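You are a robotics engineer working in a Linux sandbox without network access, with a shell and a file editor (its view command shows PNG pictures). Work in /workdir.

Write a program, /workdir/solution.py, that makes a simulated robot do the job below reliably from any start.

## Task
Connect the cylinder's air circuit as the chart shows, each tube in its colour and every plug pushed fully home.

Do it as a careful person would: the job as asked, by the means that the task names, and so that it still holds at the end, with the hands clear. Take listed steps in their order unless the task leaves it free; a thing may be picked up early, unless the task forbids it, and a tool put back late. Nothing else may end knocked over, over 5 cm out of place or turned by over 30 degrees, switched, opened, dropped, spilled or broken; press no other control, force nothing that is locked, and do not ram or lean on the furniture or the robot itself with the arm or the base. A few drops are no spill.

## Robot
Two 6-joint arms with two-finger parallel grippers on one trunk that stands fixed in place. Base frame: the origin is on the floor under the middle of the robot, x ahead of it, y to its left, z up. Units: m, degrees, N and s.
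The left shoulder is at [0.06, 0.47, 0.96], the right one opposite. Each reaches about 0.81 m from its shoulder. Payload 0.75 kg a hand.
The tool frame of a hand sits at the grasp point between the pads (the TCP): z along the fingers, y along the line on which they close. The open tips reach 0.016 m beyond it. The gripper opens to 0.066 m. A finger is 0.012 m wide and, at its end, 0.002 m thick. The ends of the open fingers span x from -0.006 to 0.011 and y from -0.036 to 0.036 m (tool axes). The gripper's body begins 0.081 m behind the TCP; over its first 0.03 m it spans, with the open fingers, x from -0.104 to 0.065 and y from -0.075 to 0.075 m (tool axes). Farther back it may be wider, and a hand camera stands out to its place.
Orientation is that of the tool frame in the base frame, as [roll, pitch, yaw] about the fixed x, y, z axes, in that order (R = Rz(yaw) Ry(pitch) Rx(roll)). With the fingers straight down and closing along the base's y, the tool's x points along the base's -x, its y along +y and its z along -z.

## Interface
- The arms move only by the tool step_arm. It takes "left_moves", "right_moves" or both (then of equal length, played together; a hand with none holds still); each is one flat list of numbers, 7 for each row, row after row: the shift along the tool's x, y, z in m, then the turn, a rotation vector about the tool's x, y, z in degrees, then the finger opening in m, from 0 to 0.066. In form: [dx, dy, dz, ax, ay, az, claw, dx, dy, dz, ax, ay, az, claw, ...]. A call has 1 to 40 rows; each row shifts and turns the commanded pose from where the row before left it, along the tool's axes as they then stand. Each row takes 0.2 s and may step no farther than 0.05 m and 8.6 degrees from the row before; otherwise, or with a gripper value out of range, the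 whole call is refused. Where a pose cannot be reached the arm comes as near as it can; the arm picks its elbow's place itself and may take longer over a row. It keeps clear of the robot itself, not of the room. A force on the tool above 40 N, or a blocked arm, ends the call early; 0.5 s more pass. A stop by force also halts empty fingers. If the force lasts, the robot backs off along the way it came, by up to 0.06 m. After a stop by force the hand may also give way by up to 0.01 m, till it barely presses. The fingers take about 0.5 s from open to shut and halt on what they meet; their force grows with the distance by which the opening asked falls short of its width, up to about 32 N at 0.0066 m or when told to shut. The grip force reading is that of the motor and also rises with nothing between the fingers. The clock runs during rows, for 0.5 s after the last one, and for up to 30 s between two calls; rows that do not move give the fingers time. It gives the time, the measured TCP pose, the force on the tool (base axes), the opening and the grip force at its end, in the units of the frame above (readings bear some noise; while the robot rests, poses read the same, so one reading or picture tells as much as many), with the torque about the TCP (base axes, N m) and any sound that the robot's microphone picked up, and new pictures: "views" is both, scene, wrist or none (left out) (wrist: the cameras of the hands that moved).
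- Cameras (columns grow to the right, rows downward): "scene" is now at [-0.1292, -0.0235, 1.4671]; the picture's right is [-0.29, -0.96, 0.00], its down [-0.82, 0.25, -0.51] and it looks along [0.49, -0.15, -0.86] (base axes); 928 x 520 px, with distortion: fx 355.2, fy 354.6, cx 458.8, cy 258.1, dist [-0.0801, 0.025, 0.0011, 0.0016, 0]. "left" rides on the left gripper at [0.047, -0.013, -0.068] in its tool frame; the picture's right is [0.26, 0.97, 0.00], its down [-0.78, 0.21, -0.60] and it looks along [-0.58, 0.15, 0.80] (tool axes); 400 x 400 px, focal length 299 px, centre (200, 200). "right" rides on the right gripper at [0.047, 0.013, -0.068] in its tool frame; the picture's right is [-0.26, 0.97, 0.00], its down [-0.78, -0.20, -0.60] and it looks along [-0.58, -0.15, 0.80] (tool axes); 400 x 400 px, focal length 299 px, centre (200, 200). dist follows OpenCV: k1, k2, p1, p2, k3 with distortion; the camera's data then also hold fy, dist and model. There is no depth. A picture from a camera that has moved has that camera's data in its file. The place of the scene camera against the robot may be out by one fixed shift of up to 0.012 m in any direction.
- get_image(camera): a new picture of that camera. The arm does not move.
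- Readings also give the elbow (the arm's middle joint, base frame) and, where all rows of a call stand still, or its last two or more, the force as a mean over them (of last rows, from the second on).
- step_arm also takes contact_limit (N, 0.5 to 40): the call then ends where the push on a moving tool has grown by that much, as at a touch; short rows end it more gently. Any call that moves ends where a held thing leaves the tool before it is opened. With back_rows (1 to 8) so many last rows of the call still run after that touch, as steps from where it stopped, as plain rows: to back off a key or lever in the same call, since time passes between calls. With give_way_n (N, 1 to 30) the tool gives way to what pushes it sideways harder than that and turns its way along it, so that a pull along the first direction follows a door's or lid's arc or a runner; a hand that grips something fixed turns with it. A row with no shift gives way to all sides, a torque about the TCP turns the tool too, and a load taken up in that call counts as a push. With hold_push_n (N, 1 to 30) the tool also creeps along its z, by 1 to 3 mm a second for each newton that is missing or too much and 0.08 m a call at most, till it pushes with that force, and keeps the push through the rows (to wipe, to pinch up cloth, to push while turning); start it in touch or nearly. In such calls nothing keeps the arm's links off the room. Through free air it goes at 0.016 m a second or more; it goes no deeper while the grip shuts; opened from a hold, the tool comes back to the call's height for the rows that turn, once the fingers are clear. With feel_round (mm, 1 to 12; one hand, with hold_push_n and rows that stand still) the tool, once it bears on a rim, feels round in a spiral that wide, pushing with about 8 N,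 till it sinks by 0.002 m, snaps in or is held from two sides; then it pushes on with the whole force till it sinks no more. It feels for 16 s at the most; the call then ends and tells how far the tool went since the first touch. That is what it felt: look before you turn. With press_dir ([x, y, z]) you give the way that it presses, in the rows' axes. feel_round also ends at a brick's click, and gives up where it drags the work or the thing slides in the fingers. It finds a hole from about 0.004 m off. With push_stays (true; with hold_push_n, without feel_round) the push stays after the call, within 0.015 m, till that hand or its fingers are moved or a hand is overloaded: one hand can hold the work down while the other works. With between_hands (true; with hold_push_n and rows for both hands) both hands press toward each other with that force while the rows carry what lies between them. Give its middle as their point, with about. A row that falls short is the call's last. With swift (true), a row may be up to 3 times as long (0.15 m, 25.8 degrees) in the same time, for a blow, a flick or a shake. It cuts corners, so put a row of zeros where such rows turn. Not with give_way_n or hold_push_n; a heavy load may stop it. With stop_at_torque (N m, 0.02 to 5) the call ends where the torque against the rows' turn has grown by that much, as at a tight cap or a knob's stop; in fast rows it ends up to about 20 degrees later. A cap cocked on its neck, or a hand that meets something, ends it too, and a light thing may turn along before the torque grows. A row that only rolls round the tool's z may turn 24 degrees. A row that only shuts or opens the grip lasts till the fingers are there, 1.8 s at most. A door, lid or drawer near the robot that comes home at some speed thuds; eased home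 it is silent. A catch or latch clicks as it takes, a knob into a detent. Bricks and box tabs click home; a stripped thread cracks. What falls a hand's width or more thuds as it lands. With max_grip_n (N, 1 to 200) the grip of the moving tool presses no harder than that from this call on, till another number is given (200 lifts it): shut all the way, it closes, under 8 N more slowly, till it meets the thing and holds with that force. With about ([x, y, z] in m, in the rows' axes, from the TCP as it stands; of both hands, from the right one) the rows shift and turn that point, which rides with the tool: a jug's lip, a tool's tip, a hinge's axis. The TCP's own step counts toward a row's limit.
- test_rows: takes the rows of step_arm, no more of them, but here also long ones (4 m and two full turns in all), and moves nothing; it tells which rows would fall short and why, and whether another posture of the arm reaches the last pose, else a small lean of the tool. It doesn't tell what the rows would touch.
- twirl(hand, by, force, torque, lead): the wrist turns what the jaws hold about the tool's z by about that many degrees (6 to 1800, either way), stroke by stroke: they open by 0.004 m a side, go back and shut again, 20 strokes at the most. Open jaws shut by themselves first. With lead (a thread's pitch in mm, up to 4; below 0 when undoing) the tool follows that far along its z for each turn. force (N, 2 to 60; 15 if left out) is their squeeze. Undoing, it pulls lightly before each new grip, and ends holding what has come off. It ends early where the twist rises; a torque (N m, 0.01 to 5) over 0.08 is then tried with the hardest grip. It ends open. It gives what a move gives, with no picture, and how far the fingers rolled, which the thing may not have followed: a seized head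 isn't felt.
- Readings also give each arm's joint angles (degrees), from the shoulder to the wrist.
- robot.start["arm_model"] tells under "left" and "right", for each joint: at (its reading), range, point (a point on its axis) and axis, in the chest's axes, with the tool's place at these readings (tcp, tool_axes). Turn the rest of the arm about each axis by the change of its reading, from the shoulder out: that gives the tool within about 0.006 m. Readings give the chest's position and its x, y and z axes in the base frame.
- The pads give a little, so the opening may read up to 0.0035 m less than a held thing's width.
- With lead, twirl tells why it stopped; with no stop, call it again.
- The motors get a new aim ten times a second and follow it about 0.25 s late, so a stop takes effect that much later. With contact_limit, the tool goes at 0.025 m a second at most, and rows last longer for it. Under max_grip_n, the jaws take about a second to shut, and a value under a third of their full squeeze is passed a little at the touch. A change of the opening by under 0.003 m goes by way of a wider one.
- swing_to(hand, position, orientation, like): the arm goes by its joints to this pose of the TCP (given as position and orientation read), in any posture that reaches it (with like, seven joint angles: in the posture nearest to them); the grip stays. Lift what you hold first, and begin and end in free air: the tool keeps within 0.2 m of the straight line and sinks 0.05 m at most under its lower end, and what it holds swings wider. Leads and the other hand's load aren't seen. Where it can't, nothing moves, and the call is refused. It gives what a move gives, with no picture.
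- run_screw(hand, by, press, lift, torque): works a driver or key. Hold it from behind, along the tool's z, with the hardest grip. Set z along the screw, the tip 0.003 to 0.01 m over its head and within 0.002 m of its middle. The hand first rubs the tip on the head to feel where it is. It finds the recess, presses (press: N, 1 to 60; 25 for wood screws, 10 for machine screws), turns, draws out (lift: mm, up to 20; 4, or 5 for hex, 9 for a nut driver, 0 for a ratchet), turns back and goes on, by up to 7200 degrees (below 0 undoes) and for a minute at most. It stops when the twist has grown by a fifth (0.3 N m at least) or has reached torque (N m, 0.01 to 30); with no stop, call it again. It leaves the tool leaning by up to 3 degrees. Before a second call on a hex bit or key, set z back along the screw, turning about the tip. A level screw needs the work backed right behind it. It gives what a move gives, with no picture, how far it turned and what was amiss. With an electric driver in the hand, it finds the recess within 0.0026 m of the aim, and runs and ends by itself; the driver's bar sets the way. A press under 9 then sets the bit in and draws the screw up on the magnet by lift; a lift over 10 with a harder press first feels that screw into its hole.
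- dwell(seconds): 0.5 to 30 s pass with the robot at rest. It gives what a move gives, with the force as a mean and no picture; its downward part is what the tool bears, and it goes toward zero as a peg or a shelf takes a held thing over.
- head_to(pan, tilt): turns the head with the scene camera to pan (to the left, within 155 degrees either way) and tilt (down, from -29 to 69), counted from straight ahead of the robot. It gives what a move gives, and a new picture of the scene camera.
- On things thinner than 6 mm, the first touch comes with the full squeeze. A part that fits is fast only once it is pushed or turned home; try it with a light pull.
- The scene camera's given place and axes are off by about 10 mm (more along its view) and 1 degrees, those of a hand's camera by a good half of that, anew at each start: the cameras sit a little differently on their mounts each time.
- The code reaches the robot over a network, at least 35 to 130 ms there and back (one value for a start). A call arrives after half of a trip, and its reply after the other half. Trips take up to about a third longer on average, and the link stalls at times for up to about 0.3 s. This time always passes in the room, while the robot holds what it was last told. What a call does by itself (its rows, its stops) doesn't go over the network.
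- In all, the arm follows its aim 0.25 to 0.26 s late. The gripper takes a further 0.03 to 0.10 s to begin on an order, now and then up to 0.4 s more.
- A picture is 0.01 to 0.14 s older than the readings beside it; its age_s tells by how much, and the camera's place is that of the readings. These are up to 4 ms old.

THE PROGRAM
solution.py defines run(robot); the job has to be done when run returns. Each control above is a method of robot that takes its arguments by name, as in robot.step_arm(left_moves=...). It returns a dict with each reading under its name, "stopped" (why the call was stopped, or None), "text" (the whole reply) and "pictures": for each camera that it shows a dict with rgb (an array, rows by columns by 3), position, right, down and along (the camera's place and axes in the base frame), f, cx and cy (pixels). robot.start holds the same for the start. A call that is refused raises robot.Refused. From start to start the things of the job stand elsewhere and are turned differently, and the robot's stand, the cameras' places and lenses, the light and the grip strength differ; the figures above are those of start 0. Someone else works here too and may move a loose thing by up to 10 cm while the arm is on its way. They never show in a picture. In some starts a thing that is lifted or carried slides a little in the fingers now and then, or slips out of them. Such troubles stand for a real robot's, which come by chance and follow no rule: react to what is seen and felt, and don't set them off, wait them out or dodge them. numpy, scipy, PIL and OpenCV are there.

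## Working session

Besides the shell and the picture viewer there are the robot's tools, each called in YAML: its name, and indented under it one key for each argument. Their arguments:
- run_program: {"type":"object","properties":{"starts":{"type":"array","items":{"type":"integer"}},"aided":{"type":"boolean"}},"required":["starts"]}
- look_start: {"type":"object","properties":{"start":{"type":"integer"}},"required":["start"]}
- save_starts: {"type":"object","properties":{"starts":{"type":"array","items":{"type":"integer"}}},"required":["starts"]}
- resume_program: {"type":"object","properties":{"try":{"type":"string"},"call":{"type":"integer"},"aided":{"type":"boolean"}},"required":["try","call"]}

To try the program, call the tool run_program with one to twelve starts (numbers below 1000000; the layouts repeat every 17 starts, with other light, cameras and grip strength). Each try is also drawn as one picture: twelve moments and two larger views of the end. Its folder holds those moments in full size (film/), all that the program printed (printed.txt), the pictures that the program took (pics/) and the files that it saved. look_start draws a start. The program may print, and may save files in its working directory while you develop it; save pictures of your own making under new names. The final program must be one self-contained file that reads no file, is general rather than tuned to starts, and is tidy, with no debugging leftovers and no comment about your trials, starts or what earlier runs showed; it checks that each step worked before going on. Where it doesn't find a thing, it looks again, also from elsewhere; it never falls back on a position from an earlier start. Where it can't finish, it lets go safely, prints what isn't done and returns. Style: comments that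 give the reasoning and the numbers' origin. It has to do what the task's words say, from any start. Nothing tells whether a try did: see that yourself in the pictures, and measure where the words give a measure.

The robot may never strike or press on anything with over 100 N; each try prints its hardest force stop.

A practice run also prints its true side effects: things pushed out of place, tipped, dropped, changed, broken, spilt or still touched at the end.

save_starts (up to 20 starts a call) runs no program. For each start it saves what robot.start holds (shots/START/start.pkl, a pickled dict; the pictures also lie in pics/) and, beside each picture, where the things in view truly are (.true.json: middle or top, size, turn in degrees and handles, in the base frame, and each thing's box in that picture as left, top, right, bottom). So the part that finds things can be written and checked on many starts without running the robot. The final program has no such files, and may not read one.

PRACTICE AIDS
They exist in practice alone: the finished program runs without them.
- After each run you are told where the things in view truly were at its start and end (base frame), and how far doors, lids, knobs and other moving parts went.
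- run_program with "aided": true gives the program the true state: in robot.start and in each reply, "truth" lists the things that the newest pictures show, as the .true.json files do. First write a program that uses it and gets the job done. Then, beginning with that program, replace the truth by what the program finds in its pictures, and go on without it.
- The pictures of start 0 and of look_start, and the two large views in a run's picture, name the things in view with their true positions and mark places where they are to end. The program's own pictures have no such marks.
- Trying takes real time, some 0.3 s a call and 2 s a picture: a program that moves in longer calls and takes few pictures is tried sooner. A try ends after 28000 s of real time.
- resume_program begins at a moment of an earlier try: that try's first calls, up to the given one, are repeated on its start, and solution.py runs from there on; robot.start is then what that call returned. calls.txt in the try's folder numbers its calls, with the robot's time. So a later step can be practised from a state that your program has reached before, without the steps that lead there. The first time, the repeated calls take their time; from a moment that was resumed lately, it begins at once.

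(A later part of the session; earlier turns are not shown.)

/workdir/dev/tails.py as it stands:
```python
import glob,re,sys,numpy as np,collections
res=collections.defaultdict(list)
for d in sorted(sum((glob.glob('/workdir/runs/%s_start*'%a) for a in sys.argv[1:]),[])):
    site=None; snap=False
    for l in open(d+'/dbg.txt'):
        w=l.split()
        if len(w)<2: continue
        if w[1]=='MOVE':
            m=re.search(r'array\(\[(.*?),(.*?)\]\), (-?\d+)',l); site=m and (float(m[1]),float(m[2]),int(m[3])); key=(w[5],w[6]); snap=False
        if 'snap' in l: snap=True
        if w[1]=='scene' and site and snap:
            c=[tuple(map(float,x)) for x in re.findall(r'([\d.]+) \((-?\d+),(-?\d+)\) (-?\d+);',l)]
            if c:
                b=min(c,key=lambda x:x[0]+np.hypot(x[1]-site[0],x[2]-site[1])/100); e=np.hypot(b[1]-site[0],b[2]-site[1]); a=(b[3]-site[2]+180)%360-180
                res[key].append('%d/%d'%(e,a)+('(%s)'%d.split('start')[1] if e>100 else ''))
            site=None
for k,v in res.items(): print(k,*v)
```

View /workdir/runs/025_start120/film.png

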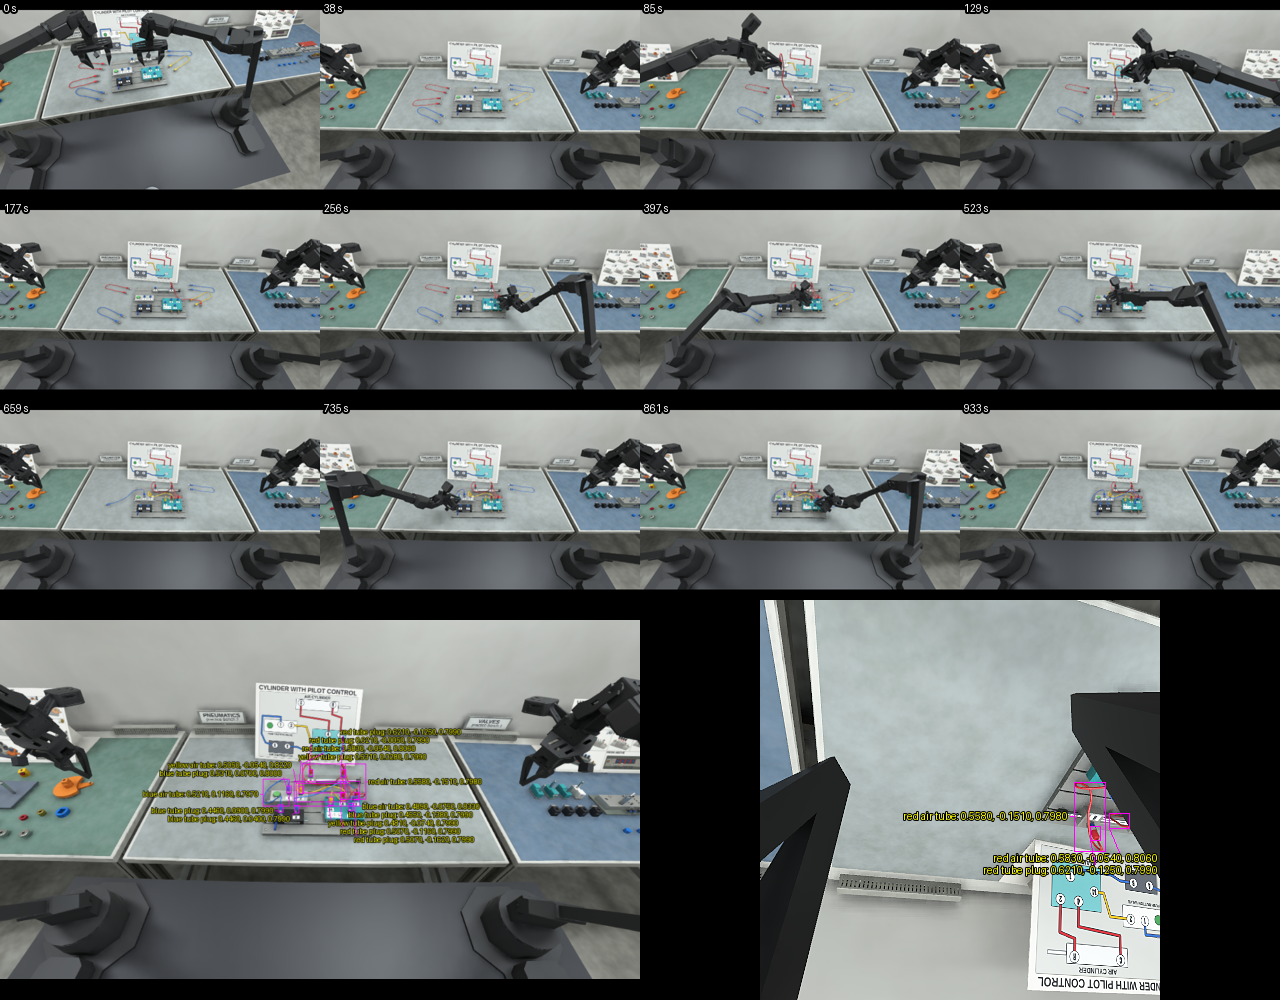

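run_program:
  starts: [122,123,124,125,126,127,128,129,130,131,132,133]

```text
start 122: the program ran to its end; ended at 1162 s after 595 calls; force stops 0; side effects: none; picture: runs/026_start122/film.png
truly, at the start (base frame, m): blue air tube middle [0.389, 0.521, 0.744]; blue tube plug middle [0.353, 0.415, 0.746], turned -5.0 degrees; blue tube plug middle [0.405, 0.41, 0.746], turned -5.0 degrees; blue air tube middle [0.609, -0.223, 0.743]; blue tube plug middle [0.548, -0.128, 0.746], turned 20.0 degrees; blue tube plug middle [0.597, -0.111, 0.746], turned 20.0 degrees; yellow air tube middle [0.438, -0.229, 0.743]; yellow tube plug middle [0.362, -0.147, 0.746], turned 29.0 degrees; yellow tube plug middle [0.407, -0.121, 0.746], turned 29.0 degrees; red air tube middle [0.601, 0.501, 0.743]; red tube plug middle [0.551, 0.4, 0.746], turned -13.0 degrees; red tube plug middle [0.602, 0.388, 0.746], turned -13.0 degrees; red air tube middle [0.406, 0.452, 0.743]; red tube plug middle [0.373, 0.344, 0.746], turned -4.0 degrees; red tube plug middle [0.425, 0.341, 0.746], turned -4.0 degrees
truly, at the end (base frame, m): blue air tube middle [0.472, 0.273, 0.801]; blue tube plug middle [0.481, 0.22, 0.799], turned 171.0 degrees; blue tube plug middle [0.397, 0.24, 0.799], turned 65.0 degrees; blue air tube middle [0.437, 0.075, 0.833]; blue tube plug middle [0.405, 0.012, 0.799], turned 74.0 degrees; blue tube plug middle [0.396, 0.19, 0.799], turned 44.0 degrees; yellow air tube middle [0.431, 0.135, 0.81]; yellow tube plug middle [0.481, 0.178, 0.799], turned 157.0 degrees; yellow tube plug middle [0.431, 0.076, 0.799], turned -64.0 degrees; red air tube middle [0.538, 0.093, 0.816]; red tube plug middle [0.571, 0.145, 0.799],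 turned 160.0 degrees; red tube plug middle [0.457, 0.034, 0.799], turned 146.0 degrees; red air tube middle [0.522, -0.004, 0.805]; red tube plug middle [0.571, 0.025, 0.799], turned 133.0 degrees; red tube plug middle [0.457, -0.012, 0.799], turned 64.0 degrees

start 123: the program ran to its end; ended at 941 s after 517 calls; force stops 0; side effects: none; picture: runs/026_start123/film.png
truly, at the start (base frame, m): blue air tube middle [0.35, 0.413, 0.743]; blue tube plug middle [0.284, 0.323, 0.746], turned -23.0 degrees; blue tube plug middle [0.332, 0.303, 0.746], turned -23.0 degrees; blue air tube middle [0.639, -0.286, 0.743]; blue tube plug middle [0.614, -0.177, 0.746], turned -1.0 degrees; blue tube plug middle [0.666, -0.178, 0.746], turned -1.0 degrees; yellow air tube middle [0.49, -0.309, 0.743]; yellow tube plug middle [0.431, -0.214, 0.746], turned 18.0 degrees; yellow tube plug middle [0.48, -0.197, 0.746], turned 18.0 degrees; red air tube middle [0.547, 0.444, 0.743]; red tube plug middle [0.537, 0.332, 0.746], turned 8.0 degrees; red tube plug middle [0.588, 0.339, 0.746], turned 8.0 degrees; red air tube middle [0.469, 0.426, 0.743]; red tube plug middle [0.429, 0.321, 0.746], turned -8.0 degrees; red tube plug middle [0.481, 0.314, 0.746], turned -8.0 degrees
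truly, at the end (base frame, m): blue air tube middle [0.476, 0.215, 0.8]; blue tube plug middle [0.481, 0.17, 0.799], turned 160.0 degrees; blue tube plug middle [0.396, 0.19, 0.799], turned -132.0 degrees; blue air tube middle [0.435, 0.025, 0.83]; blue tube plug middle [0.405, -0.038, 0.799], turned 80.0 degrees; blue tube plug middle [0.396, 0.14, 0.799], turned 32.0 degrees; yellow air tube middle [0.508, 0.058, 0.825]; yellow tube plug middle [0.481, 0.128, 0.799], turned 126.0 degrees; yellow tube plug middle [0.431, 0.026, 0.799], turned 96.0 degrees; red air tube middle [0.531, 0.042, 0.805]; red tube plug middle [0.571, 0.095, 0.799], turned 177.0 degrees; red tube plug middle [0.457, -0.016, 0.799], turned 175.0 degrees; red air tube middle [0.513, -0.055, 0.798]; red tube plug middle [0.457, -0.062, 0.799], turned -63.0 degrees; red tube plug middle [0.571, -0.025, 0.799], turned 60.0 degrees

start 124: the program ran to its end; ended at 703 s after 386 calls; force stops 0; side effects: none; picture: runs/026_start124/film.png
truly, at the start (base frame, m): blue air tube middle [0.325, 0.364, 0.743]; blue tube plug middle [0.291, 0.257, 0.746], turned -4.0 degrees; blue tube plug middle [0.343, 0.254, 0.746], turned -4.0 degrees; blue air tube middle [0.504, -0.334, 0.743]; blue tube plug middle [0.504, -0.222, 0.746], turned -13.0 degrees; blue tube plug middle [0.554, -0.234, 0.746], turned -13.0 degrees; yellow air tube middle [0.337, -0.356, 0.743]; yellow tube plug middle [0.35, -0.245, 0.746], turned -20.0 degrees; yellow tube plug middle [0.398, -0.263, 0.746], turned -20.0 degrees; red air tube middle [0.615, 0.349, 0.743]; red tube plug middle [0.568, 0.247, 0.746], turned -11.0 degrees; red tube plug middle [0.619, 0.237, 0.746], turned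 -11.0 degrees; red air tube middle [0.425, 0.384, 0.743]; red tube plug middle [0.417, 0.272, 0.746], turned 10.0 degrees; red tube plug middle [0.469, 0.28, 0.746], turned 10.0 degrees; circuit chart middle [0.695, -0.018, 0.873], turned -94.0 degrees
truly, at the end (base frame, m): blue air tube middle [0.421, 0.166, 0.801]; blue tube plug middle [0.431, 0.12, 0.799], turned 152.0 degrees; blue tube plug middle [0.346, 0.14, 0.8], turned -129.0 degrees; blue air tube middle [0.359, -0.028, 0.809]; blue tube plug middle [0.346, 0.09, 0.799], turned 168.0 degrees; blue tube plug middle [0.355, -0.088, 0.799], turned 84.0 degrees; yellow air tube middle [0.414, -0.033, 0.829]; yellow tube plug middle [0.381, -0.024, 0.799], turned 89.0 degrees; yellow tube plug middle [0.431, 0.077, 0.799], turned -7.0 degrees; red air tube middle [0.483, 0.006, 0.806]; red tube plug middle [0.521, 0.045, 0.799], turned 140.0 degrees; red tube plug middle [0.407, -0.066, 0.799], turned 158.0 degrees; red air tube middle [0.46, -0.1, 0.799]; red tube plug middle [0.407, -0.111, 0.799], turned -73.0 degrees; red tube plug middle [0.521, -0.075, 0.799], turned 62.0 degrees

start 125: the program ran to its end; ended at 880 s after 467 calls; force stops 0; side effects: none; picture: runs/026_start125/film.png
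truly, at the start (base frame, m): blue air tube middle [0.346, 0.346, 0.744]; blue tube plug middle [0.295, 0.247, 0.746], turned -15.0 degrees; blue tube plug middle [0.346, 0.233, 0.747], turned -11.0 degrees; blue air tube middle [0.53, -0.425, 0.743]; blue tube plug middle [0.488, -0.321, 0.746], turned 8.0 degrees; blue tube plug middle [0.54, -0.313, 0.746], turned 8.0 degrees; yellow air tube middle [0.39, -0.395, 0.743]; yellow tube plug middle [0.387, -0.283, 0.746], turned -12.0 degrees; yellow tube plug middle [0.438, -0.294, 0.746], turned -12.0 degrees; red air tube middle [0.481, 0.316, 0.743]; red tube plug middle [0.526, 0.213, 0.746], turned 36.0 degrees; red tube plug middle [0.567, 0.244, 0.746], turned 36.0 degrees; red air tube middle [0.387, 0.314, 0.744]; red tube plug middle [0.427, 0.206, 0.746], turned 29.0 degrees; red tube plug middle [0.466, 0.238, 0.746], turned 30.0 degrees
truly, at the end (base frame, m): blue air tube middle [0.42, 0.125, 0.803]; blue tube plug middle [0.346, 0.09, 0.799], turned 99.0 degrees; blue tube plug middle [0.431, 0.07, 0.799], turned -2.0 degrees; blue air tube middle [0.391, -0.072, 0.835]; blue tube plug middle [0.355, -0.138, 0.799], turned 78.0 degrees; blue tube plug middle [0.346, 0.04, 0.799], turned 50.0 degrees; yellow air tube middle [0.438, -0.013, 0.803]; yellow tube plug middle [0.381, -0.074, 0.799], turned 87.0 degrees; yellow tube plug middle [0.431, 0.028, 0.799], turned 40.0 degrees; red air tube middle [0.481, -0.041, 0.804]; red tube plug middle [0.521, -0.005, 0.799], turned 136.0 degrees; red tube plug middle [0.407, -0.116, 0.799], turned -169.0 degrees; red air tube middle [0.494, -0.155, 0.804]; red tube plug middle [0.521, -0.125, 0.799], turned 117.0 degrees; red tube plug middle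 [0.407, -0.162, 0.799], turned 84.0 degrees

start 126: the program ran to its end; ended at 732 s after 416 calls; force stops 0; side effects: none; picture: runs/026_start126/film.png
truly, at the start (base frame, m): blue air tube middle [0.328, 0.333, 0.744]; blue tube plug middle [0.272, 0.235, 0.746], turned -13.0 degrees; blue tube plug middle [0.322, 0.222, 0.746], turned -18.0 degrees; blue air tube middle [0.464, -0.399, 0.743]; blue tube plug middle [0.494, -0.291, 0.746], turned -29.0 degrees; blue tube plug middle [0.539, -0.316, 0.746], turned -29.0 degrees; yellow air tube middle [0.352, -0.393, 0.743]; yellow tube plug middle [0.339, -0.282, 0.746], turned -7.0 degrees; yellow tube plug middle [0.391, -0.288, 0.746], turned -7.0 degrees; red air tube middle [0.57, 0.32, 0.743]; red tube plug middle [0.502, 0.23, 0.746], turned -24.0 degrees; red tube plug middle [0.55, 0.209, 0.746], turned -24.0 degrees; red air tube middle [0.341, 0.345, 0.745]; red tube plug middle [0.369, 0.236, 0.747], turned 21.0 degrees; red tube plug middle [0.415, 0.261, 0.746], turned 28.0 degrees; circuit chart middle [0.727, 0.046, 0.873], turned -87.0 degrees
truly, at the end (base frame, m): blue air tube middle [0.427, 0.113, 0.799]; blue tube plug middle [0.431, 0.07, 0.799], turned 175.0 degrees; blue tube plug middle [0.346, 0.09, 0.799], turned -39.0 degrees; blue air tube middle [0.381, -0.07, 0.832]; blue tube plug middle [0.355, -0.138, 0.799], turned 94.0 degrees; blue tube plug middle [0.346, 0.04, 0.799], turned 44.0 degrees; yellow air tube middle [0.441, -0.014, 0.804]; yellow tube plug middle [0.381, -0.074, 0.799], turned 84.0 degrees; yellow tube plug middle [0.431, 0.028, 0.799], turned 28.0 degrees; red air tube middle [0.495, -0.058, 0.812]; red tube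 plug middle [0.521, -0.005, 0.799], turned 167.0 degrees; red tube plug middle [0.407, -0.116, 0.799], turned 148.0 degrees; red air tube middle [0.441, -0.136, 0.805]; red tube plug middle [0.407, -0.162, 0.799], turned -97.0 degrees; red tube plug middle [0.521, -0.125, 0.799], turned 110.0 degrees

start 127: the program ran to its end; ended at 840 s after 473 calls; force stops 0; side effects: none; picture: runs/026_start127/film.png
truly, at the start (base frame, m): blue air tube middle [0.341, 0.418, 0.743]; blue tube plug middle [0.303, 0.312, 0.746], turned -6.0 degrees; blue tube plug middle [0.355, 0.307, 0.746], turned -6.0 degrees; blue air tube middle [0.458, -0.356, 0.743]; blue tube plug middle [0.474, -0.245, 0.746], turned -22.0 degrees; blue tube plug middle [0.522, -0.264, 0.746], turned -22.0 degrees; yellow air tube middle [0.376, -0.33, 0.743]; yellow tube plug middle [0.346, -0.222, 0.746], turned 2.0 degrees; yellow tube plug middle [0.398, -0.22, 0.746], turned 2.0 degrees; red air tube middle [0.615, 0.333, 0.743]; red tube plug middle [0.555, 0.242, 0.746], turned -24.0 degrees; red tube plug middle [0.603, 0.221, 0.746], turned -24.0 degrees; red air tube middle [0.476, 0.375, 0.743]; red tube plug middle [0.425, 0.275, 0.746], turned -14.0 degrees; red tube plug middle [0.475, 0.263, 0.746], turned -14.0 degrees; circuit chart middle [0.741, 0.112, 0.873], turned -91.0 degrees
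truly, at the end (base frame, m): blue air tube middle [0.413, 0.166, 0.797]; blue tube plug middle [0.431, 0.12, 0.799], turned 155.0 degrees; blue tube plug middle [0.345, 0.14, 0.799], turned -138.0 degrees; blue air tube middle [0.387, -0.018, 0.83]; blue tube plug middle [0.355, -0.088, 0.799], turned 84.0 degrees; blue tube plug middle [0.346, 0.09, 0.799], turned 53.0 degrees; yellow air tube middle [0.41, -0.002, 0.819]; yellow tube plug middle [0.381, -0.024, 0.799], turned 90.0 degrees; yellow tube plug middle [0.431, 0.078, 0.799], turned 19.0 degrees; red air tube middle [0.475, -0.005, 0.8]; red tube plug middle [0.521, 0.045, 0.799], turned 170.0 degrees; red tube plug middle [0.407, -0.066, 0.799], turned 157.0 degrees; red air tube middle [0.451, -0.106, 0.798]; red tube plug middle [0.407, -0.111, 0.799], turned -62.0 degrees; red tube plug middle [0.521, -0.075, 0.799], turned 61.0 degrees

start 128: the program ran to its end; ended at 659 s after 371 calls; force stops 0; side effects: none; picture: runs/026_start128/film.png
truly, at the start (base frame, m): blue air tube middle [0.275, 0.32, 0.743]; blue tube plug middle [0.243, 0.213, 0.746], turned -3.0 degrees; blue tube plug middle [0.295, 0.21, 0.746], turned -3.0 degrees; blue air tube middle [0.544, -0.396, 0.743]; blue tube plug middle [0.515, -0.287, 0.746], turned 2.0 degrees; blue tube plug middle [0.567, -0.286, 0.746], turned 2.0 degrees; yellow air tube middle [0.4, -0.36, 0.743]; yellow tube plug middle [0.369, -0.253, 0.746], turned 2.0 degrees; yellow tube plug middle [0.421, -0.251, 0.746], turned 2.0 degrees; red air tube middle [0.601, 0.324, 0.743]; red tube plug middle [0.543, 0.228, 0.746], turned -18.0 degrees; red tube plug middle [0.592, 0.212, 0.746], turned -18.0 degrees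; red air tube middle [0.432, 0.355, 0.743]; red tube plug middle [0.417, 0.244, 0.746], turned 6.0 degrees; red tube plug middle [0.469, 0.249, 0.746], turned 6.0 degrees; circuit chart middle [0.741, -0.146, 0.873], turned -87.0 degrees
truly, at the end (base frame, m): blue air tube middle [0.43, 0.118, 0.807]; blue tube plug middle [0.346, 0.09, 0.799], turned 88.0 degrees; blue tube plug middle [0.431, 0.07, 0.8], turned 145.0 degrees; blue air tube middle [0.385, -0.067, 0.833]; blue tube plug middle [0.355, -0.138, 0.799], turned 85.0 degrees; blue tube plug middle [0.347, 0.04, 0.799], turned 54.0 degrees; yellow air tube middle [0.377, -0.042, 0.81]; yellow tube plug middle [0.381, -0.074, 0.799], turned 101.0 degrees; yellow tube plug middle [0.431, 0.028, 0.799], turned 40.0 degrees; red air tube middle [0.485, -0.045, 0.81]; red tube plug middle [0.521, -0.005, 0.799], turned 142.0 degrees; red tube plug middle [0.407, -0.116, 0.799], turned 125.0 degrees; red air tube middle [0.446, -0.148, 0.797]; red tube plug middle [0.407, -0.162, 0.799], turned -92.0 degrees; red tube plug middle [0.521, -0.125, 0.799], turned 110.0 degrees

start 129: the program ran to its end; ended at 1142 s after 609 calls; force stops 0; side effects: none; picture: runs/026_start129/film.png
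truly, at the start (base frame, m): blue air tube middle [0.463, 0.429, 0.743]; blue tube plug middle [0.394, 0.341, 0.746], turned -25.0 degrees; blue tube plug middle [0.441, 0.319, 0.746], turned -25.0 degrees; blue air tube middle [0.61, -0.325, 0.743]; blue tube plug middle [0.582, -0.216, 0.746], turned 1.0 degrees; blue tube plug middle [0.634, -0.215, 0.746], turned 1.0 degrees; yellow air tube middle [0.503, -0.306, 0.743]; yellow tube plug middle [0.457, -0.204, 0.746], turned 11.0 degrees; yellow tube plug middle [0.508, -0.195, 0.746], turned 11.0 degrees; red air tube middle [0.703, 0.443, 0.743]; red tube plug middle [0.632, 0.356, 0.746], turned -26.0 degrees; red tube plug middle [0.678, 0.333, 0.746], turned -26.0 degrees; red air tube middle [0.547, 0.441, 0.743]; red tube plug middle [0.521, 0.332, 0.746], turned 0.0 degrees; red tube plug middle [0.573, 0.332, 0.746], turned 0.0 degrees
truly, at the end (base frame, m): blue air tube middle [0.486, 0.191, 0.801]; blue tube plug middle [0.446, 0.19, 0.799], turned 39.0 degrees; blue tube plug middle [0.531, 0.17, 0.799], turned -43.0 degrees; blue air tube middle [0.486, 0.026, 0.832]; blue tube plug middle [0.455, -0.038, 0.799], turned 81.0 degrees; blue tube plug middle [0.446, 0.14, 0.799], turned 36.0 degrees; yellow air tube middle [0.49, 0.098, 0.802]; yellow tube plug middle [0.481, 0.026, 0.799], turned -36.0 degrees; yellow tube plug middle [0.531, 0.128, 0.799], turned -171.0 degrees; red air tube middle [0.581, 0.044, 0.804]; red tube plug middle [0.621, 0.095, 0.799], turned 170.0 degrees; red tube plug middle [0.507, -0.016, 0.799], turned 155.0 degrees; red air tube middle [0.567, -0.06, 0.796]; red tube plug middle [0.507, -0.062, 0.799], turned -95.0 degrees; red tube plug middle [0.621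, -0.025, 0.799], turned 33.0 degrees

start 130: the program ran to its end; ended at 682 s after 398 calls; force stops 0; side effects: none; picture: runs/026_start130/film.png
truly, at the start (base frame, m): blue air tube middle [0.279, 0.415, 0.743]; blue tube plug middle [0.317, 0.31, 0.746], turned 33.0 degrees; blue tube plug middle [0.361, 0.339, 0.746], turned 33.0 degrees; blue air tube middle [0.666, -0.287, 0.743]; blue tube plug middle [0.615, -0.187, 0.746], turned 14.0 degrees; blue tube plug middle [0.665, -0.175, 0.746], turned 14.0 degrees; yellow air tube middle [0.345, -0.307, 0.743]; yellow tube plug middle [0.345, -0.195, 0.746], turned -13.0 degrees; yellow tube plug middle [0.396, -0.207, 0.746], turned -13.0 degrees; red air tube middle [0.61, 0.424, 0.743]; red tube plug middle [0.567, 0.321, 0.746], turned -9.0 degrees; red tube plug middle [0.619, 0.312, 0.746], turned -9.0 degrees; red air tube middle [0.495, 0.434, 0.743]; red tube plug middle [0.458, 0.328, 0.746], turned -6.0 degrees; red tube plug middle [0.51, 0.323, 0.746], turned -6.0 degrees
truly, at the end (base frame, m): blue air tube middle [0.469, 0.219, 0.799]; blue tube plug middle [0.396, 0.19, 0.798], turned 90.0 degrees; blue tube plug middle [0.481, 0.17, 0.799], turned 173.0 degrees; blue air tube middle [0.424, 0.035, 0.818]; blue tube plug middle [0.405, -0.038, 0.799], turned 63.0 degrees; blue tube plug middle [0.396, 0.14, 0.799], turned 31.0 degrees; yellow air tube middle [0.498, 0.075, 0.806]; yellow tube plug middle [0.481, 0.128, 0.799], turned 143.0 degrees; yellow tube plug middle [0.431, 0.026, 0.799], turned 95.0 degrees; red air tube middle [0.545, 0.05, 0.818]; red tube plug middle [0.571, 0.095, 0.799], turned 135.0 degrees; red tube plug middle [0.457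, -0.016, 0.799], turned 154.0 degrees; red air tube middle [0.544, -0.084, 0.8]; red tube plug middle [0.571, -0.025, 0.799], turned 56.0 degrees; red tube plug middle [0.457, -0.062, 0.799], turned 118.0 degrees

start 131: the program ran to its end; ended at 745 s after 435 calls; force stops 0; side effects: none; picture: runs/026_start131/film.png
truly, at the start (base frame, m): blue air tube middle [0.267, 0.315, 0.743]; blue tube plug middle [0.292, 0.206, 0.746], turned 27.0 degrees; blue tube plug middle [0.339, 0.229, 0.746], turned 27.0 degrees; blue air tube middle [0.455, -0.368, 0.743]; blue tube plug middle [0.472, -0.257, 0.746], turned -22.0 degrees; blue tube plug middle [0.52, -0.276, 0.746], turned -22.0 degrees; yellow air tube middle [0.263, -0.383, 0.743]; yellow tube plug middle [0.271, -0.271, 0.746], turned -17.0 degrees; yellow tube plug middle [0.32, -0.287, 0.746], turned -17.0 degrees; red air tube middle [0.528, 0.34, 0.743]; red tube plug middle [0.488, 0.236, 0.746], turned -8.0 degrees; red tube plug middle [0.54, 0.229, 0.746], turned -8.0 degrees; red air tube middle [0.421, 0.312, 0.743]; red tube plug middle [0.395, 0.203, 0.746], turned 0.0 degrees; red tube plug middle [0.447, 0.203, 0.746], turned 0.0 degrees
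truly, at the end (base frame, m): blue air tube middle [0.419, 0.118, 0.799]; blue tube plug middle [0.346, 0.09, 0.799], turned 79.0 degrees; blue tube plug middle [0.431, 0.07, 0.799], turned 162.0 degrees; blue air tube middle [0.383, -0.073, 0.832]; blue tube plug middle [0.355, -0.138, 0.799], turned 92.0 degrees; blue tube plug middle [0.346, 0.04, 0.799], turned 28.0 degrees; yellow air tube middle [0.452, -0.011, 0.816]; yellow tube plug middle [0.431, 0.028, 0.799], turned 117.0 degrees; yellow tube plug middle [0.381, -0.074, 0.799], turned 94.0 degrees; red air tube middle [0.483, -0.065, 0.804]; red tube plug middle [0.521, -0.005, 0.799], turned 170.0 degrees; red tube plug middle [0.407, -0.116, 0.799], turned 135.0 degrees; red air tube middle [0.466, -0.172, 0.789]; red tube plug middle [0.521, -0.125, 0.799], turned -86.0 degrees; red tube plug middle [0.407, -0.162, 0.799], turned 86.0 degrees

start 132: the program ran to its end; ended at 740 s after 418 calls; force stops 0; side effects: none; picture: runs/026_start132/film.png
truly, at the start (base frame, m): blue air tube middle [0.397, 0.308, 0.743]; blue tube plug middle [0.377, 0.199, 0.746], turned 2.0 degrees; blue tube plug middle [0.428, 0.201, 0.746], turned 5.0 degrees; blue air tube middle [0.594, -0.437, 0.743]; blue tube plug middle [0.609, -0.326, 0.746], turned -21.0 degrees; blue tube plug middle [0.658, -0.345, 0.746], turned -21.0 degrees; yellow air tube middle [0.404, -0.419, 0.743]; yellow tube plug middle [0.413, -0.308, 0.746], turned -18.0 degrees; yellow tube plug middle [0.463, -0.324, 0.746], turned -18.0 degrees; red air tube middle [0.563, 0.292, 0.743]; red tube plug middle [0.602, 0.187, 0.746], turned 34.0 degrees; red tube plug middle [0.645, 0.216, 0.746], turned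 34.0 degrees; red air tube middle [0.476, 0.253, 0.743]; red tube plug middle [0.485, 0.141, 0.746], turned 16.0 degrees; red tube plug middle [0.534, 0.157, 0.746], turned 19.0 degrees
truly, at the end (base frame, m): blue air tube middle [0.53, 0.067, 0.807]; blue tube plug middle [0.446, 0.04, 0.799], turned 91.0 degrees; blue tube plug middle [0.531, 0.02, 0.8], turned 163.0 degrees; blue air tube middle [0.49, -0.13, 0.843]; blue tube plug middle [0.455, -0.188, 0.799], turned 79.0 degrees; blue tube plug middle [0.446, -0.01, 0.799], turned 8.0 degrees; yellow air tube middle [0.523, -0.096, 0.832]; yellow tube plug middle [0.481, -0.124, 0.799], turned 84.0 degrees; yellow tube plug middle [0.531, -0.022, 0.799], turned 20.0 degrees; red air tube middle [0.551, -0.139, 0.825]; red tube plug middle [0.621, -0.055, 0.799], turned -102.0 degrees; red tube plug middle [0.507, -0.166, 0.799], turned 68.0 degrees; red air tube middle [0.601, -0.23, 0.794]; red tube plug middle [0.507, -0.212, 0.799], turned -174.0 degrees; red tube plug middle [0.621, -0.175, 0.799], turned -88.0 degrees

start 133: the program ran to its end; ended at 737 s after 418 calls; force stops 0; side effects: none; picture: runs/026_start133/film.png
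truly, at the start (base frame, m): blue air tube middle [0.317, 0.313, 0.743]; blue tube plug middle [0.332, 0.202, 0.746], turned 21.0 degrees; blue tube plug middle [0.38, 0.221, 0.746], turned 21.0 degrees; blue air tube middle [0.596, -0.419, 0.743]; blue tube plug middle [0.517, -0.339, 0.746], turned 31.0 degrees; blue tube plug middle [0.561, -0.312, 0.746], turned 31.0 degrees; yellow air tube middle [0.353, -0.388, 0.743]; yellow tube plug middle [0.312, -0.284, 0.746], turned 8.0 degrees; yellow tube plug middle [0.363, -0.276, 0.746], turned 8.0 degrees; red air tube middle [0.57, 0.317, 0.743]; red tube plug middle [0.544, 0.208, 0.746], turned 0.0 degrees; red tube plug middle [0.596, 0.208, 0.746], turned 0.0 degrees; red air tube middle [0.492, 0.328, 0.743]; red tube plug middle [0.448, 0.225, 0.746], turned -10.0 degrees; red tube plug middle [0.499, 0.216, 0.746], turned -10.0 degrees; circuit chart middle [0.758, 0.07, 0.873], turned -96.0 degrees
truly, at the end (base frame, m): blue air tube middle [0.479, 0.115, 0.8]; blue tube plug middle [0.481, 0.07, 0.799], turned 144.0 degrees; blue tube plug middle [0.397, 0.09, 0.799], turned -126.0 degrees; blue air tube middle [0.433, -0.076, 0.836]; blue tube plug middle [0.405, -0.138, 0.799], turned 67.0 degrees; blue tube plug middle [0.396, 0.039, 0.799], turned 53.0 degrees; yellow air tube middle [0.464, -0.08, 0.833]; yellow tube plug middle [0.431, -0.074, 0.8], turned 91.0 degrees; yellow tube plug middle [0.481, 0.028, 0.799], turned 12.0 degrees; red air tube middle [0.527, -0.064, 0.802]; red tube plug middle [0.571, -0.005, 0.799], turned 163.0 degrees; red tube plug middle [0.457, -0.116, 0.799], turned 128.0 degrees; red air tube middle [0.511, -0.132, 0.796]; red tube plug middle [0.457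, -0.162, 0.799], turned -64.0 degrees; red tube plug middle [0.571, -0.125, 0.799], turned 76.0 degrees
```

```bash
cd /workdir; grep -c MOVE runs/026*/dbg.txt; grep -n '!!\|missed\|put down\|RECHECK\|out of reach' runs/026*/dbg.txt | cut -c1-250; cat runs/026*/printed.txt | head; python3 dev/ins.py 026 | tail -50; python3 dev/tails.py 026; cat dev/ins.py
```

```text
runs/026_start122/dbg.txt:12
runs/026_start123/dbg.txt:11
runs/026_start124/dbg.txt:10
runs/026_start125/dbg.txt:11
runs/026_start126/dbg.txt:10
runs/026_start127/dbg.txt:10
runs/026_start128/dbg.txt:10
runs/026_start129/dbg.txt:19
runs/026_start130/dbg.txt:10
runs/026_start131/dbg.txt:11
runs/026_start132/dbg.txt:10
runs/026_start133/dbg.txt:10
runs/026_start122/dbg.txt:85:131    left hand out of reach, approached as far as the arm can: row 7 (row 7: the arm can't take that pose from this posture; short by 0.006 m and 1.0 degrees)
runs/026_start122/dbg.txt:108:162    left hand out of reach, approached as far as the arm can: row 7 (row 7: the arm can't take that pose from this posture; short by 0.007 m and 1.0 degrees)
runs/026_start122/dbg.txt:109:163    left hand out of reach, approached as far as the arm can: row 2 (row 2: the arm can't take that pose from this posture; short by 0.009 m and 1.0 degrees)
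runs/026_start122/dbg.txt:110:164    left hand out of reach, approached as far as the arm can: row 2 (row 2: the arm can't take that pose from this posture; short by 0.017 m and 2.0 degrees)
runs/026_start122/dbg.txt:111:165    left hand out of reach, approached as far as the arm can: row 2 (row 2: the arm can't take that pose from this posture; short by 0.017 m and 3.0 degrees)
runs/026_start122/dbg.txt:179:271   put down (array([-50., 290.]), -115) 0.0115
runs/026_start122/dbg.txt:232:360    left hand out of reach, approached as far as the arm can: row 10 (row 10: the arm can't take that pose from this posture; short by 0.015 m and 2.0 degrees)
runs/026_start122/dbg.txt:302:456   put down (array([-45.8, 407.1]), 110) 0.0115
runs/026_start122/dbg.txt:372:560    right hand out of reach, approached as far as the arm can: row 6 (row 6: the arm can't take that pose from this posture; short by 0.013 m and 2.0 degrees)
runs/026_start122/dbg.txt:373:561    right hand out of reach, approached as far as the arm can: row 2 (row 2: the arm can't take that pose from this posture; short by 0.009 m and 1.0 degrees)
runs/026_start123/dbg.txt:52: 92    right hand out of reach, approached as far as the arm can: row 1 (row 1: the arm can't take that pose from this posture; short by 0.009 m and 2.0 degrees)
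runs/026_start123/dbg.txt:135:202   put down (array([  -0. , -293.5]), -120) 0.0112
runs/026_start124/dbg.txt:117:195    left hand out of reach, approached as far as the arm can: row 7 (row 7: the arm can't take that pose from this posture; short by 0.018 m and 3.0 degrees)
runs/026_start124/dbg.txt:118:196    left hand out of reach, approached as far as the arm can: row 2 (row 2: joint 4 at its end (1 is at the shoulder); short by 0.009 m and 2.0 degrees)
runs/026_start124/dbg.txt:119:197    left hand out of reach, approached as far as the arm can: row 2 (row 2: joint 4 at its end (1 is at the shoulder); short by 0.01 m and 2.0 degrees)
runs/026_start124/dbg.txt:120:198    left hand out of reach, approached as far as the arm can: row 2 (row 2: joint 4 at its end (1 is at the shoulder); short by 0.01 m and 2.0 degrees)
runs/026_start124/dbg.txt:140:233    right hand out of reach, approached as far as the arm can: row 6 (row 6: the arm can't take that pose from this posture; short by 0.008 m and 1.0 degrees)
runs/026_start124/dbg.txt:141:234    right hand out of reach, approached as far as the arm can: row 2 (row 2: the arm can't take that pose from this posture; short by 0.009 m and 1.0 degrees)
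runs/026_start124/dbg.txt:241:383    right hand out of reach, approached as far as the arm can: row 6 (row 6: the arm can't take that pose from this posture; short by 0.005 m and 1.0 degrees)
runs/026_start125/dbg.txt:157:246    right hand out of reach, approached as far as the arm can: row 6 (row 6: the arm can't take that pose from this posture; short by 0.013 m and 2.0 degrees)
runs/026_start125/dbg.txt:232:359   put down (array([-45.8, 407.1]), 110) 0.0115
runs/026_start125/dbg.txt:294:463    right hand out of reach, approached as far as the arm can: row 9 (row 9: the arm can't take that pose from this posture; short by 0.022 m and 3.0 degrees)
runs/026_start125/dbg.txt:295:464    right hand out of reach, approached as far as the arm can: row 2 (row 2: the arm can't take that pose from this posture; short by 0.024 m and 2.0 degrees)
runs/026_start129/dbg.txt:98:157   put down (array([-50., 290.]), -115) 0.0134
runs/026_start129/dbg.txt:269:468 !! step_arm t 870.7 stopped: stopped in row 8 (left hand): the held thing left the tool; the commanded pose is now the measured one [([0.5166, 0.1878, 0.8068], [1.5, -0.8, 3.3], [19.4, 39.7, 0.0, 110.9, -55.3, -44.4,
runs/026_start129/dbg.txt:273:473 RECHECK P1 [Way(cost=0.0, hand='left', slant=55, flipped=False)]
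runs/026_start130/dbg.txt:138:238    right hand out of reach, approached as far as the arm can: row 7 (row 7: the arm can't take that pose from this posture; short by 0.028 m and 4.0 degrees)
runs/026_start131/dbg.txt:24: 45 !! step_arm t 73.5 stopped: stopped in row 8 (left hand): the held thing left the tool; the commanded pose is now the measured one [([0.3994, 0.2202, 0.988], [0.6, 0.4, 0.3], [23.6, -4.9, 0.0, 122.5, 53.0, 35.6, 69.5]
runs/026_start131/dbg.txt:26: 46   put down None 0.0
runs/026_start131/dbg.txt:27: 46   put down (array([-50., 290.]), -115) 0.0
runs/026_start131/dbg.txt:64:110    right hand out of reach, approached as far as the arm can: row 11 (row 11: the arm can't take that pose from this posture; short by 0.005 m and 1.0 degrees)
runs/026_start132/dbg.txt:118:207    right hand out of reach, approached as far as the arm can: row 5 (row 5: the arm can't take that pose from this posture; short by 0.0 m and 0.0 degrees)
runs/026_start133/dbg.txt:130:213    left hand out of reach, approached as far as the arm can: row 7 (row 7: the arm can't take that pose from this posture; short by 0.006 m and 1.0 degrees)
150 attempts 120 snapped; direct 8 6
left 51 felt-touch mean [ 2.4  0.4 -9. ] sd [1.5 1.3 1.9]
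  touch [ 1.  -0.2 -0.9] [0.9 0.7 1.4]
right 63 felt-touch mean [ 0.4 -0.4 -9.3] sd [2.  1.  1.9]
  touch [ 1.   0.1 -1.8] [0.9 0.8 1.5]
forces (array([ 0.,  9., 12., 15.]), array([  5,   5, 105,   5]))
start122 223 l P2 [0.44, 0.49, 0.54] sl57 a5 d6 q5 -31 [ 2.   0.6 -2.3] [ -4.2  -3.5 -14.5] 9s 
start122 244 l P2 [0.36, 0.3, 0.26] sl67 a4 d6 q5 -48 [ 0.7  0.8 -0.2] [ -8.8   6.5 -13. ] 13s 
start122 260 l P2 [0.49, 0.42, 0.27] sl67 a3 d7 q5 -49 [ 1.2 -1.1 -0. ] [ 4.5  0.4 -6.8] 3s 
start122 303 l P2 [0.43, 0.44, 0.54] sl58 a4 d4 q5 -31 [ 0.7 -0.5 -1.7] [ -7.7  -4.9 -14.4] 9s 
start122 419 l A [0.52, 0.45, 0.54] sl56 a4 d2 q5 -41 [2.1 0.7 0.2] [ -0.7   9.2 -14.8] 12s 
start122 432 l A [0.42, 0.44, 0.5] sl60 a3 d3 q5 -49 [ 2.7 -2.  -1.2] [ -1.8 -14.8 -14.2] 13s 
start122 449 l A [0.48, 0.28, 0.3] sl68 a1 d4 q5 -61 [ 0.8  2.3 -0.1] [ -1.6  10.7 -13.2] 10s 
start122 487 l A [0.5, 0.42, 0.55] sl56 a6 d2 q5 -42 [ 1.3  1.  -2. ] [ -7.4  -0.  -13.5] 10s 
start122 502 l A [0.45, 0.46, 0.5] sl55 a5 d3 q5 -48 [ 3.7 -0.4 -0.6] [ -5.2  -0.1 -12.2] 8s 
start123 83 r R [0.61, 0.57, 0.45] sl62 a6 d7 q5 -18 [ 2.9  1.4 -1.2] [  5.5   9.  -13.8] 9s 
start123 99 r R [0.41, 0.47, 0.4] sl52 a5 d6 q5 -7 [ 1.6 -2.6 -1. ] [ 11.1  -0.6 -13.5] 9s 
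start123 141 r M2 [0.51, 0.28, 0.23] sl61 a3 d2 q5 -24 [ 2.2 -1.1 -1.2] [  4.7  10.4 -15. ] 15s 
start123 157 r M2 [0.5, 0.4, 0.5] sl51 a2 d-1 q5 -10 [ 1.7 -2.1 -0.3] [  4.4  10.  -16.1] 17s 
start123 172 r M2 [0.61, 0.34, 0.37] sl37 a1 d-0 q5 12 [ 0.7 -1.8 -2.1] [ 4.9  0.7 -9.6] 8s 
start123 193 r M2 [0.45, 0.39, 0.3] sl45 a-3 d-0 q5 -17 [ 2.3 -1.3  2.5] [ 8.8  2.2 -8.4] 14s 
start123 233 r M2 [0.56, 0.31, 0.29] sl54 a4 d5 q5 -22 [ 2.5  1.9 -1.2] [-0.2  0.7 -7.3] 6s 
start125 308 l A [0.49, 0.46, 0.54] sl54 a3 d4 q5 -33 [ 1.9  0.4 -1. ] [ -5.  -10.1 -13.2] 14s 
start125 324 l A [0.46, 0.43, 0.51] sl59 a2 d4 q5 -39 [ 1.5  2.3 -0.7] [  6.1  10.  -13.1] 11s 
start125 339 l A [0.52, 0.38, 0.3] sl62 a2 d5 q5 -50 [ 0.4 -1.1  0.3] [ -3.9 -15.6 -12. ] 14s 
start125 355 l A [0.47, 0.37, 0.34] sl67 a1 d5 q5 -52 [1.4 2.3 0.1] [ -8.8  -0.1 -12. ] 9s 
start126 122 r M2 [0.4, 0.37, 0.29] sl58 a3 d5 q5 -39 [ 4.4 -0.   2.5] [ 0.9 -0.5 -7.7] 13s 
start127 116 r M2 [0.32, 0.47, 0.41] sl55 a4 d4 q5 -25 [ 2.2 -0.  -0.4] [  7.6   8.  -12.5] 9s 
start127 129 r M2 [0.6, 0.3, 0.55] sl55 a4 d4 q5 -26 [ 0.1 -2.7  1.2] [ 1.3  0.7 -8.6] 7s 
start127 151 r M2 [0.65, 0.57, 0.23] sl60 a3 d4 q5 -36 [-0.9 -1.9  0.4] [ 1.6  0.6 -8. ] 10s 
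start127 314 r P2 [0.63, 0.27, 0.62] sl60 a3 d5 q5 -20 [2.2 2.6 1.3] [-1.2 -7.8  3.6] 10s 
start129 120 r M2 [0.56, 0.37, 0.23] sl60 a3 d5 q5 -19 [ 1.2 -0.6 -2.1] [ 1.8 -0.2 -7.8] 5s 
start129 463 l P1 [0.54, 0.47, 0.34] sl67 a1 d-9 q5 -43 [-0.9 -1.8 -5.4] None 0s 
start131 270 r P2 [0.52, 0.5, 0.54] sl59 a3 d5 q5 -21 [-0.2 -0.1 -4.4] None 0s 
start132 271 r P2 [0.59, 0.56, 0.47] sl60 a3 d8 q5 -29 [ 0.5 -0.3 -1.5] [  7.9  -9.2 -13. ] 11s 
start133 90 r R [0.48, 0.46, 0.48] sl58 a3 d3 q5 -14 [ 2.1 -2.   2. ] [ 10.1   5.9 -13.7] 12s 
('left', 'R') 27/-9
('left', 'C') 27/10 19/10 40/0 35/10 10/10 37/0 31/10 33/0 30/10 34/0 47/9
('left', 'P2') 134/-140(122) 30/60
('left', 'P1') 18/9 26/9 12/0 64/0 116/30(126) 46/10 116/40(128) 72/80 86/30 93/30 95/20 96/-10
('right', 'M1') 22/-10 19/0 60/-20 17/-10 11/1 21/-10 9/1 29/0 34/0 16/-10 8/0 90/-40
('right', 'R') 72/-70 69/-80 79/91 48/-50 65/-80 47/-70 28/-70 69/80 49/51 143/-90(133)
('right', 'M14') 133/-60(123) 27/0 14/-9 20/-9 33/10 36/0 130/-49(130) 67/-20 58/10 30/0
('right', 'M2') 83/-60
('right', 'M4') 76/-70
import sys,glob,pickle,numpy as np
from scipy.spatial.transform import Rotation as R
rows=[]
for d in sorted(sum((glob.glob('/workdir/runs/%s_start*'%a) for a in sys.argv[1:] if a[0]!='-'),[])):
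    L={n:(name,kw,r) for n,name,kw,r in pickle.load(open(d+'/log.pkl','rb'))}
    cur=None; ports=[]; sl=0
    for l in open(d+'/dbg.txt'):
        w=l.replace('[',' ').replace(']',' ').split()
        if len(w)<2: continue
        if w[1]=='held': sl=float(w[w.index('slant')+1]); ahead=float(w[w.index('ahead')+1]); deep=float(w[w.index('deep')+1])
        if w[1]=='port': ports.append((w[2],float(w[3]),[float(x) for x in w[4:7]])); cur=None
        if w[1] in('MOVE','RECHECK'): cur=None
        if w[1]=='touch':
            name,kw,r=L[int(w[0])]; h='left' if 'left_moves' in kw else 'right'
            z=R.from_euler('xyz',r[h+'_orientation'],degrees=True).as_matrix()[:,2]; a=z[:2]/np.linalg.norm(z[:2]); M=np.array([a,[-a[1],a[0]]])
            cur=dict(run=d.split('/')[-1],n=int(w[0]),h=h,port=ports[-1][0],m=[p[1] for p in ports[-3:]],corr=[M@p[2][:2] for p in ports[-3:]],sl=sl,ahead=ahead,deep=deep,q=r[h+'_joint angles'],touch=np.r_[M@[float(w[2]),float(w[3])],float(w[4])],felt=None,snap=False,M=M,F=0,t=r['t']); rows.append(cur)
        if cur and w[1]=='felt': cur['felt']=np.r_[cur['M']@[float(w[2]),float(w[3])],float(w[4])]; cur['dt']=L[int(w[0])][2]['t']-cur['t']; cur['say']=(L[int(w[0])][2]['stopped'] or '')
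        if cur and w[1]=='bear': cur['F']=float(w[2])
        if cur and w[1]=='heard:' and 'snap' in l: cur['snap']=True
if __name__=='__main__':
    np.set_printoptions(precision=1,suppress=True)
    print(len(rows),'attempts',sum(r['snap'] for r in rows),'snapped; direct',sum(r['felt'] is None for r in rows),sum(r['felt'] is None and r['snap'] for r in rows))
    for h in('left','right'):
        f=np.array([r['felt']-r['touch']*[1,1,0] for r in rows if r['snap'] and r['felt'] is not None and r['h']==h]); print(h,len(f),'felt-touch mean',f.mean(0),'sd',f.std(0))
        t=np.array([r['touch'] for r in rows if r['snap'] and r['h']==h]); print('  touch',t.mean(0),t.std(0))
    print('forces',np.unique([r['F'] for r in rows if r['snap']],return_counts=True))
    for r in rows:
        if not r['snap'] or '-a' in sys.argv: print(r['run'][4:],r['n'],r['h'][0],r['port'],r['m'],'sl%.0f a%.0f d%.0f'%(r['sl'],r['ahead'],r['deep']),'q5 %.0f'%r['q'][5],r['touch'],r['felt'],'%.0fs'%r.get('dt',0),'SNAP'*r['snap'])
```

```bash
cd /workdir; sed -n 195,240p runs/026_start125/dbg.txt | cut -c1-200; ls runs/026_start125/d*portA*
```

```text
308   touch [ 1.4 -1.3 -1. ] [-2.2  4.3  7.3]
309   felt [-11.1  -1.7 -13.2] [-0.7  1.4  2.4] : it sank and bears again, or is
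310   pull 3 2.0 [ 0.9 -0.8 -2.8]
311   pull 6 13.0 [-0.6 -0.1 -3. ]
314   held 0.42 gap 0.0115 ahead 2.1 deep 3.5 y 0.6 slant 59 side 1
314   port A 0.46 [-1.2  0.5  1.7] tip [-39.5  25.8  27.5] tilt [-2.1  4.1]
316   held 0.44 gap 0.0115 ahead 2.1 deep 4.0 y 0.5 slant 60 side 0
316   port A 0.43 [ 0.8 -2.7 -2.3] tip [-26.4  11.5   9.6] tilt [-0.8  0.7]
318   held 0.50 gap 0.0115 ahead 2.0 deep 4.4 y 0.4 slant 59 side 0
318   port A 0.51 [1.2 0.6 0.7] tip [-0.6 -0.9  4.7] tilt [ 0.3 -0.5]
323   settled [ 1.2 -0.3  4. ]
324   touch [ 2.7  0.3 -0.7] [-3.6  5.5  6.2]
325   felt [ 11.6   1.6 -13.1] [-0.9  0.4  1.2] : it sank and bears again, or is
326   pull 3 1.3 [ 0.8 -0.3 -3.1]
327   pull 6 13.0 [ 1.3  0.5 -2.5]
330   held 0.46 gap 0.0115 ahead 1.8 deep 5.2 y 0.4 slant 65 side -0
330   port A 0.52 [-0.3  1.6 -0.7] tip [-0.8 38.4 20.9] tilt [-4.4  6.3]
332   held 0.47 gap 0.0115 ahead 1.8 deep 5.1 y 0.3 slant 65 side -0
332   port A 0.38 [-1.3 -0.8  0.2] tip [ 8.4 30.2  5.2] tilt [-0.9  1.4]
334   held 0.45 gap 0.0115 ahead 1.6 deep 4.8 y 0.4 slant 62 side -0
334   port A 0.30 [-1.1 -0.9 -0.6] tip [0.6 2.3 1.6] tilt [ 1.6 -2.7]
338   settled [-1.4 -1.3  4.2]
339   touch [-0.7 -1.   0.3] [-3.4  5.7  9.3]
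340   felt [-15.1  -5.4 -12. ] [-2.   1.   3.3] : it sank and bears again, or is
341   pull 3 3.0 [-0.1 -0.1 -1.6]
342   pull 6 12.2 [-0.4  0.4 -1.2]
345   held 0.47 gap 0.0115 ahead 1.0 deep 5.4 y 0.3 slant 66 side 0
345   port A 0.47 [1.3 3.6 3. ] tip [-34.5  40.2  31.7] tilt [-7.3  9.8]
347   held 0.47 gap 0.0115 ahead 1.1 deep 4.8 y 0.4 slant 67 side 1
347   port A 0.37 [-1.2 -3.5 -2.2] tip [-8.2 19.2  7.1] tilt [-0.   2.1]
349   held 0.48 gap 0.0115 ahead 1.1 deep 5.0 y 0.4 slant 67 side 0
349   port A 0.34 [-0.3 -0.5 -0.3] tip [1.1 1.7 3.8] tilt [-0.1  0. ]
354   settled [1.1 0.6 1.6]
355   touch [2.7 0.3 0.1] [-4.   4.1  5.9]
356   felt [ -5.4   6.9 -12. ] [-1.8  1.5  3.4] : it sank and bears again, or is
357   pull 3 3.0 [-0.3 -1.3 -2.6]
358   pull 6 12.6 [ 0.1  0.7 -2.2]
359   put down (array([-45.8, 407.1]), 110) 0.0115
368 chart 0.40 [260. -92. -51.] 2 M14* 0.82 M1 0.29 M4* 0.80 M2* 0.83 C* 0.81 R* 0.81 P2* 0.80 P1* 0.82 B 0.49 A 0.53
368   loose 0.0 (-38,403)  0; 0.0 (104,-248) L 30; 0.0 (154,-242) L 30; 5.1 (-33,340)  0; 10.0 (131,164)  0; 5.4 (54,312)  0;
368 scene blue 0.0 (-38,403) 80; 5.1 (-33,340) -69; 10.0 (131,164) 29; 5.4 (54,312) -19;
368 MOVE blue plug in left A 0.0 ('left', 55, False, 0, 0, 0, 0.026, 0.003) [-38.1 403.5 -44.7] None
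370   near 1.19 0.47 [ 3.  -9.4  0.6] yaw 80->80 pitch 4
370   grasp ('left', 55, False, 0, 0, 0, 0.026, 0.003)
372   near 1.24 0.48 [-1.4 -1.2 -1.2] yaw 80->79 pitch 4
377   down [-1.2  1.3  1.3] [-3.9  3.1  7.8]
runs/026_start125/d299_portA.jpg
runs/026_start125/d301_portA.jpg
runs/026_start125/d303_portA.jpg
runs/026_start125/d314_portA.jpg
runs/026_start125/d316_portA.jpg
runs/026_start125/d318_portA.jpg
runs/026_start125/d330_portA.jpg
runs/026_start125/d332_portA.jpg
runs/026_start125/d334_portA.jpg
runs/026_start125/d345_portA.jpg
runs/026_start125/d347_portA.jpg
runs/026_start125/d349_portA.jpg
runs/026_start125/d382_portA.jpg
runs/026_start125/d384_portA.jpg
runs/026_start125/d386_portA.jpg
```

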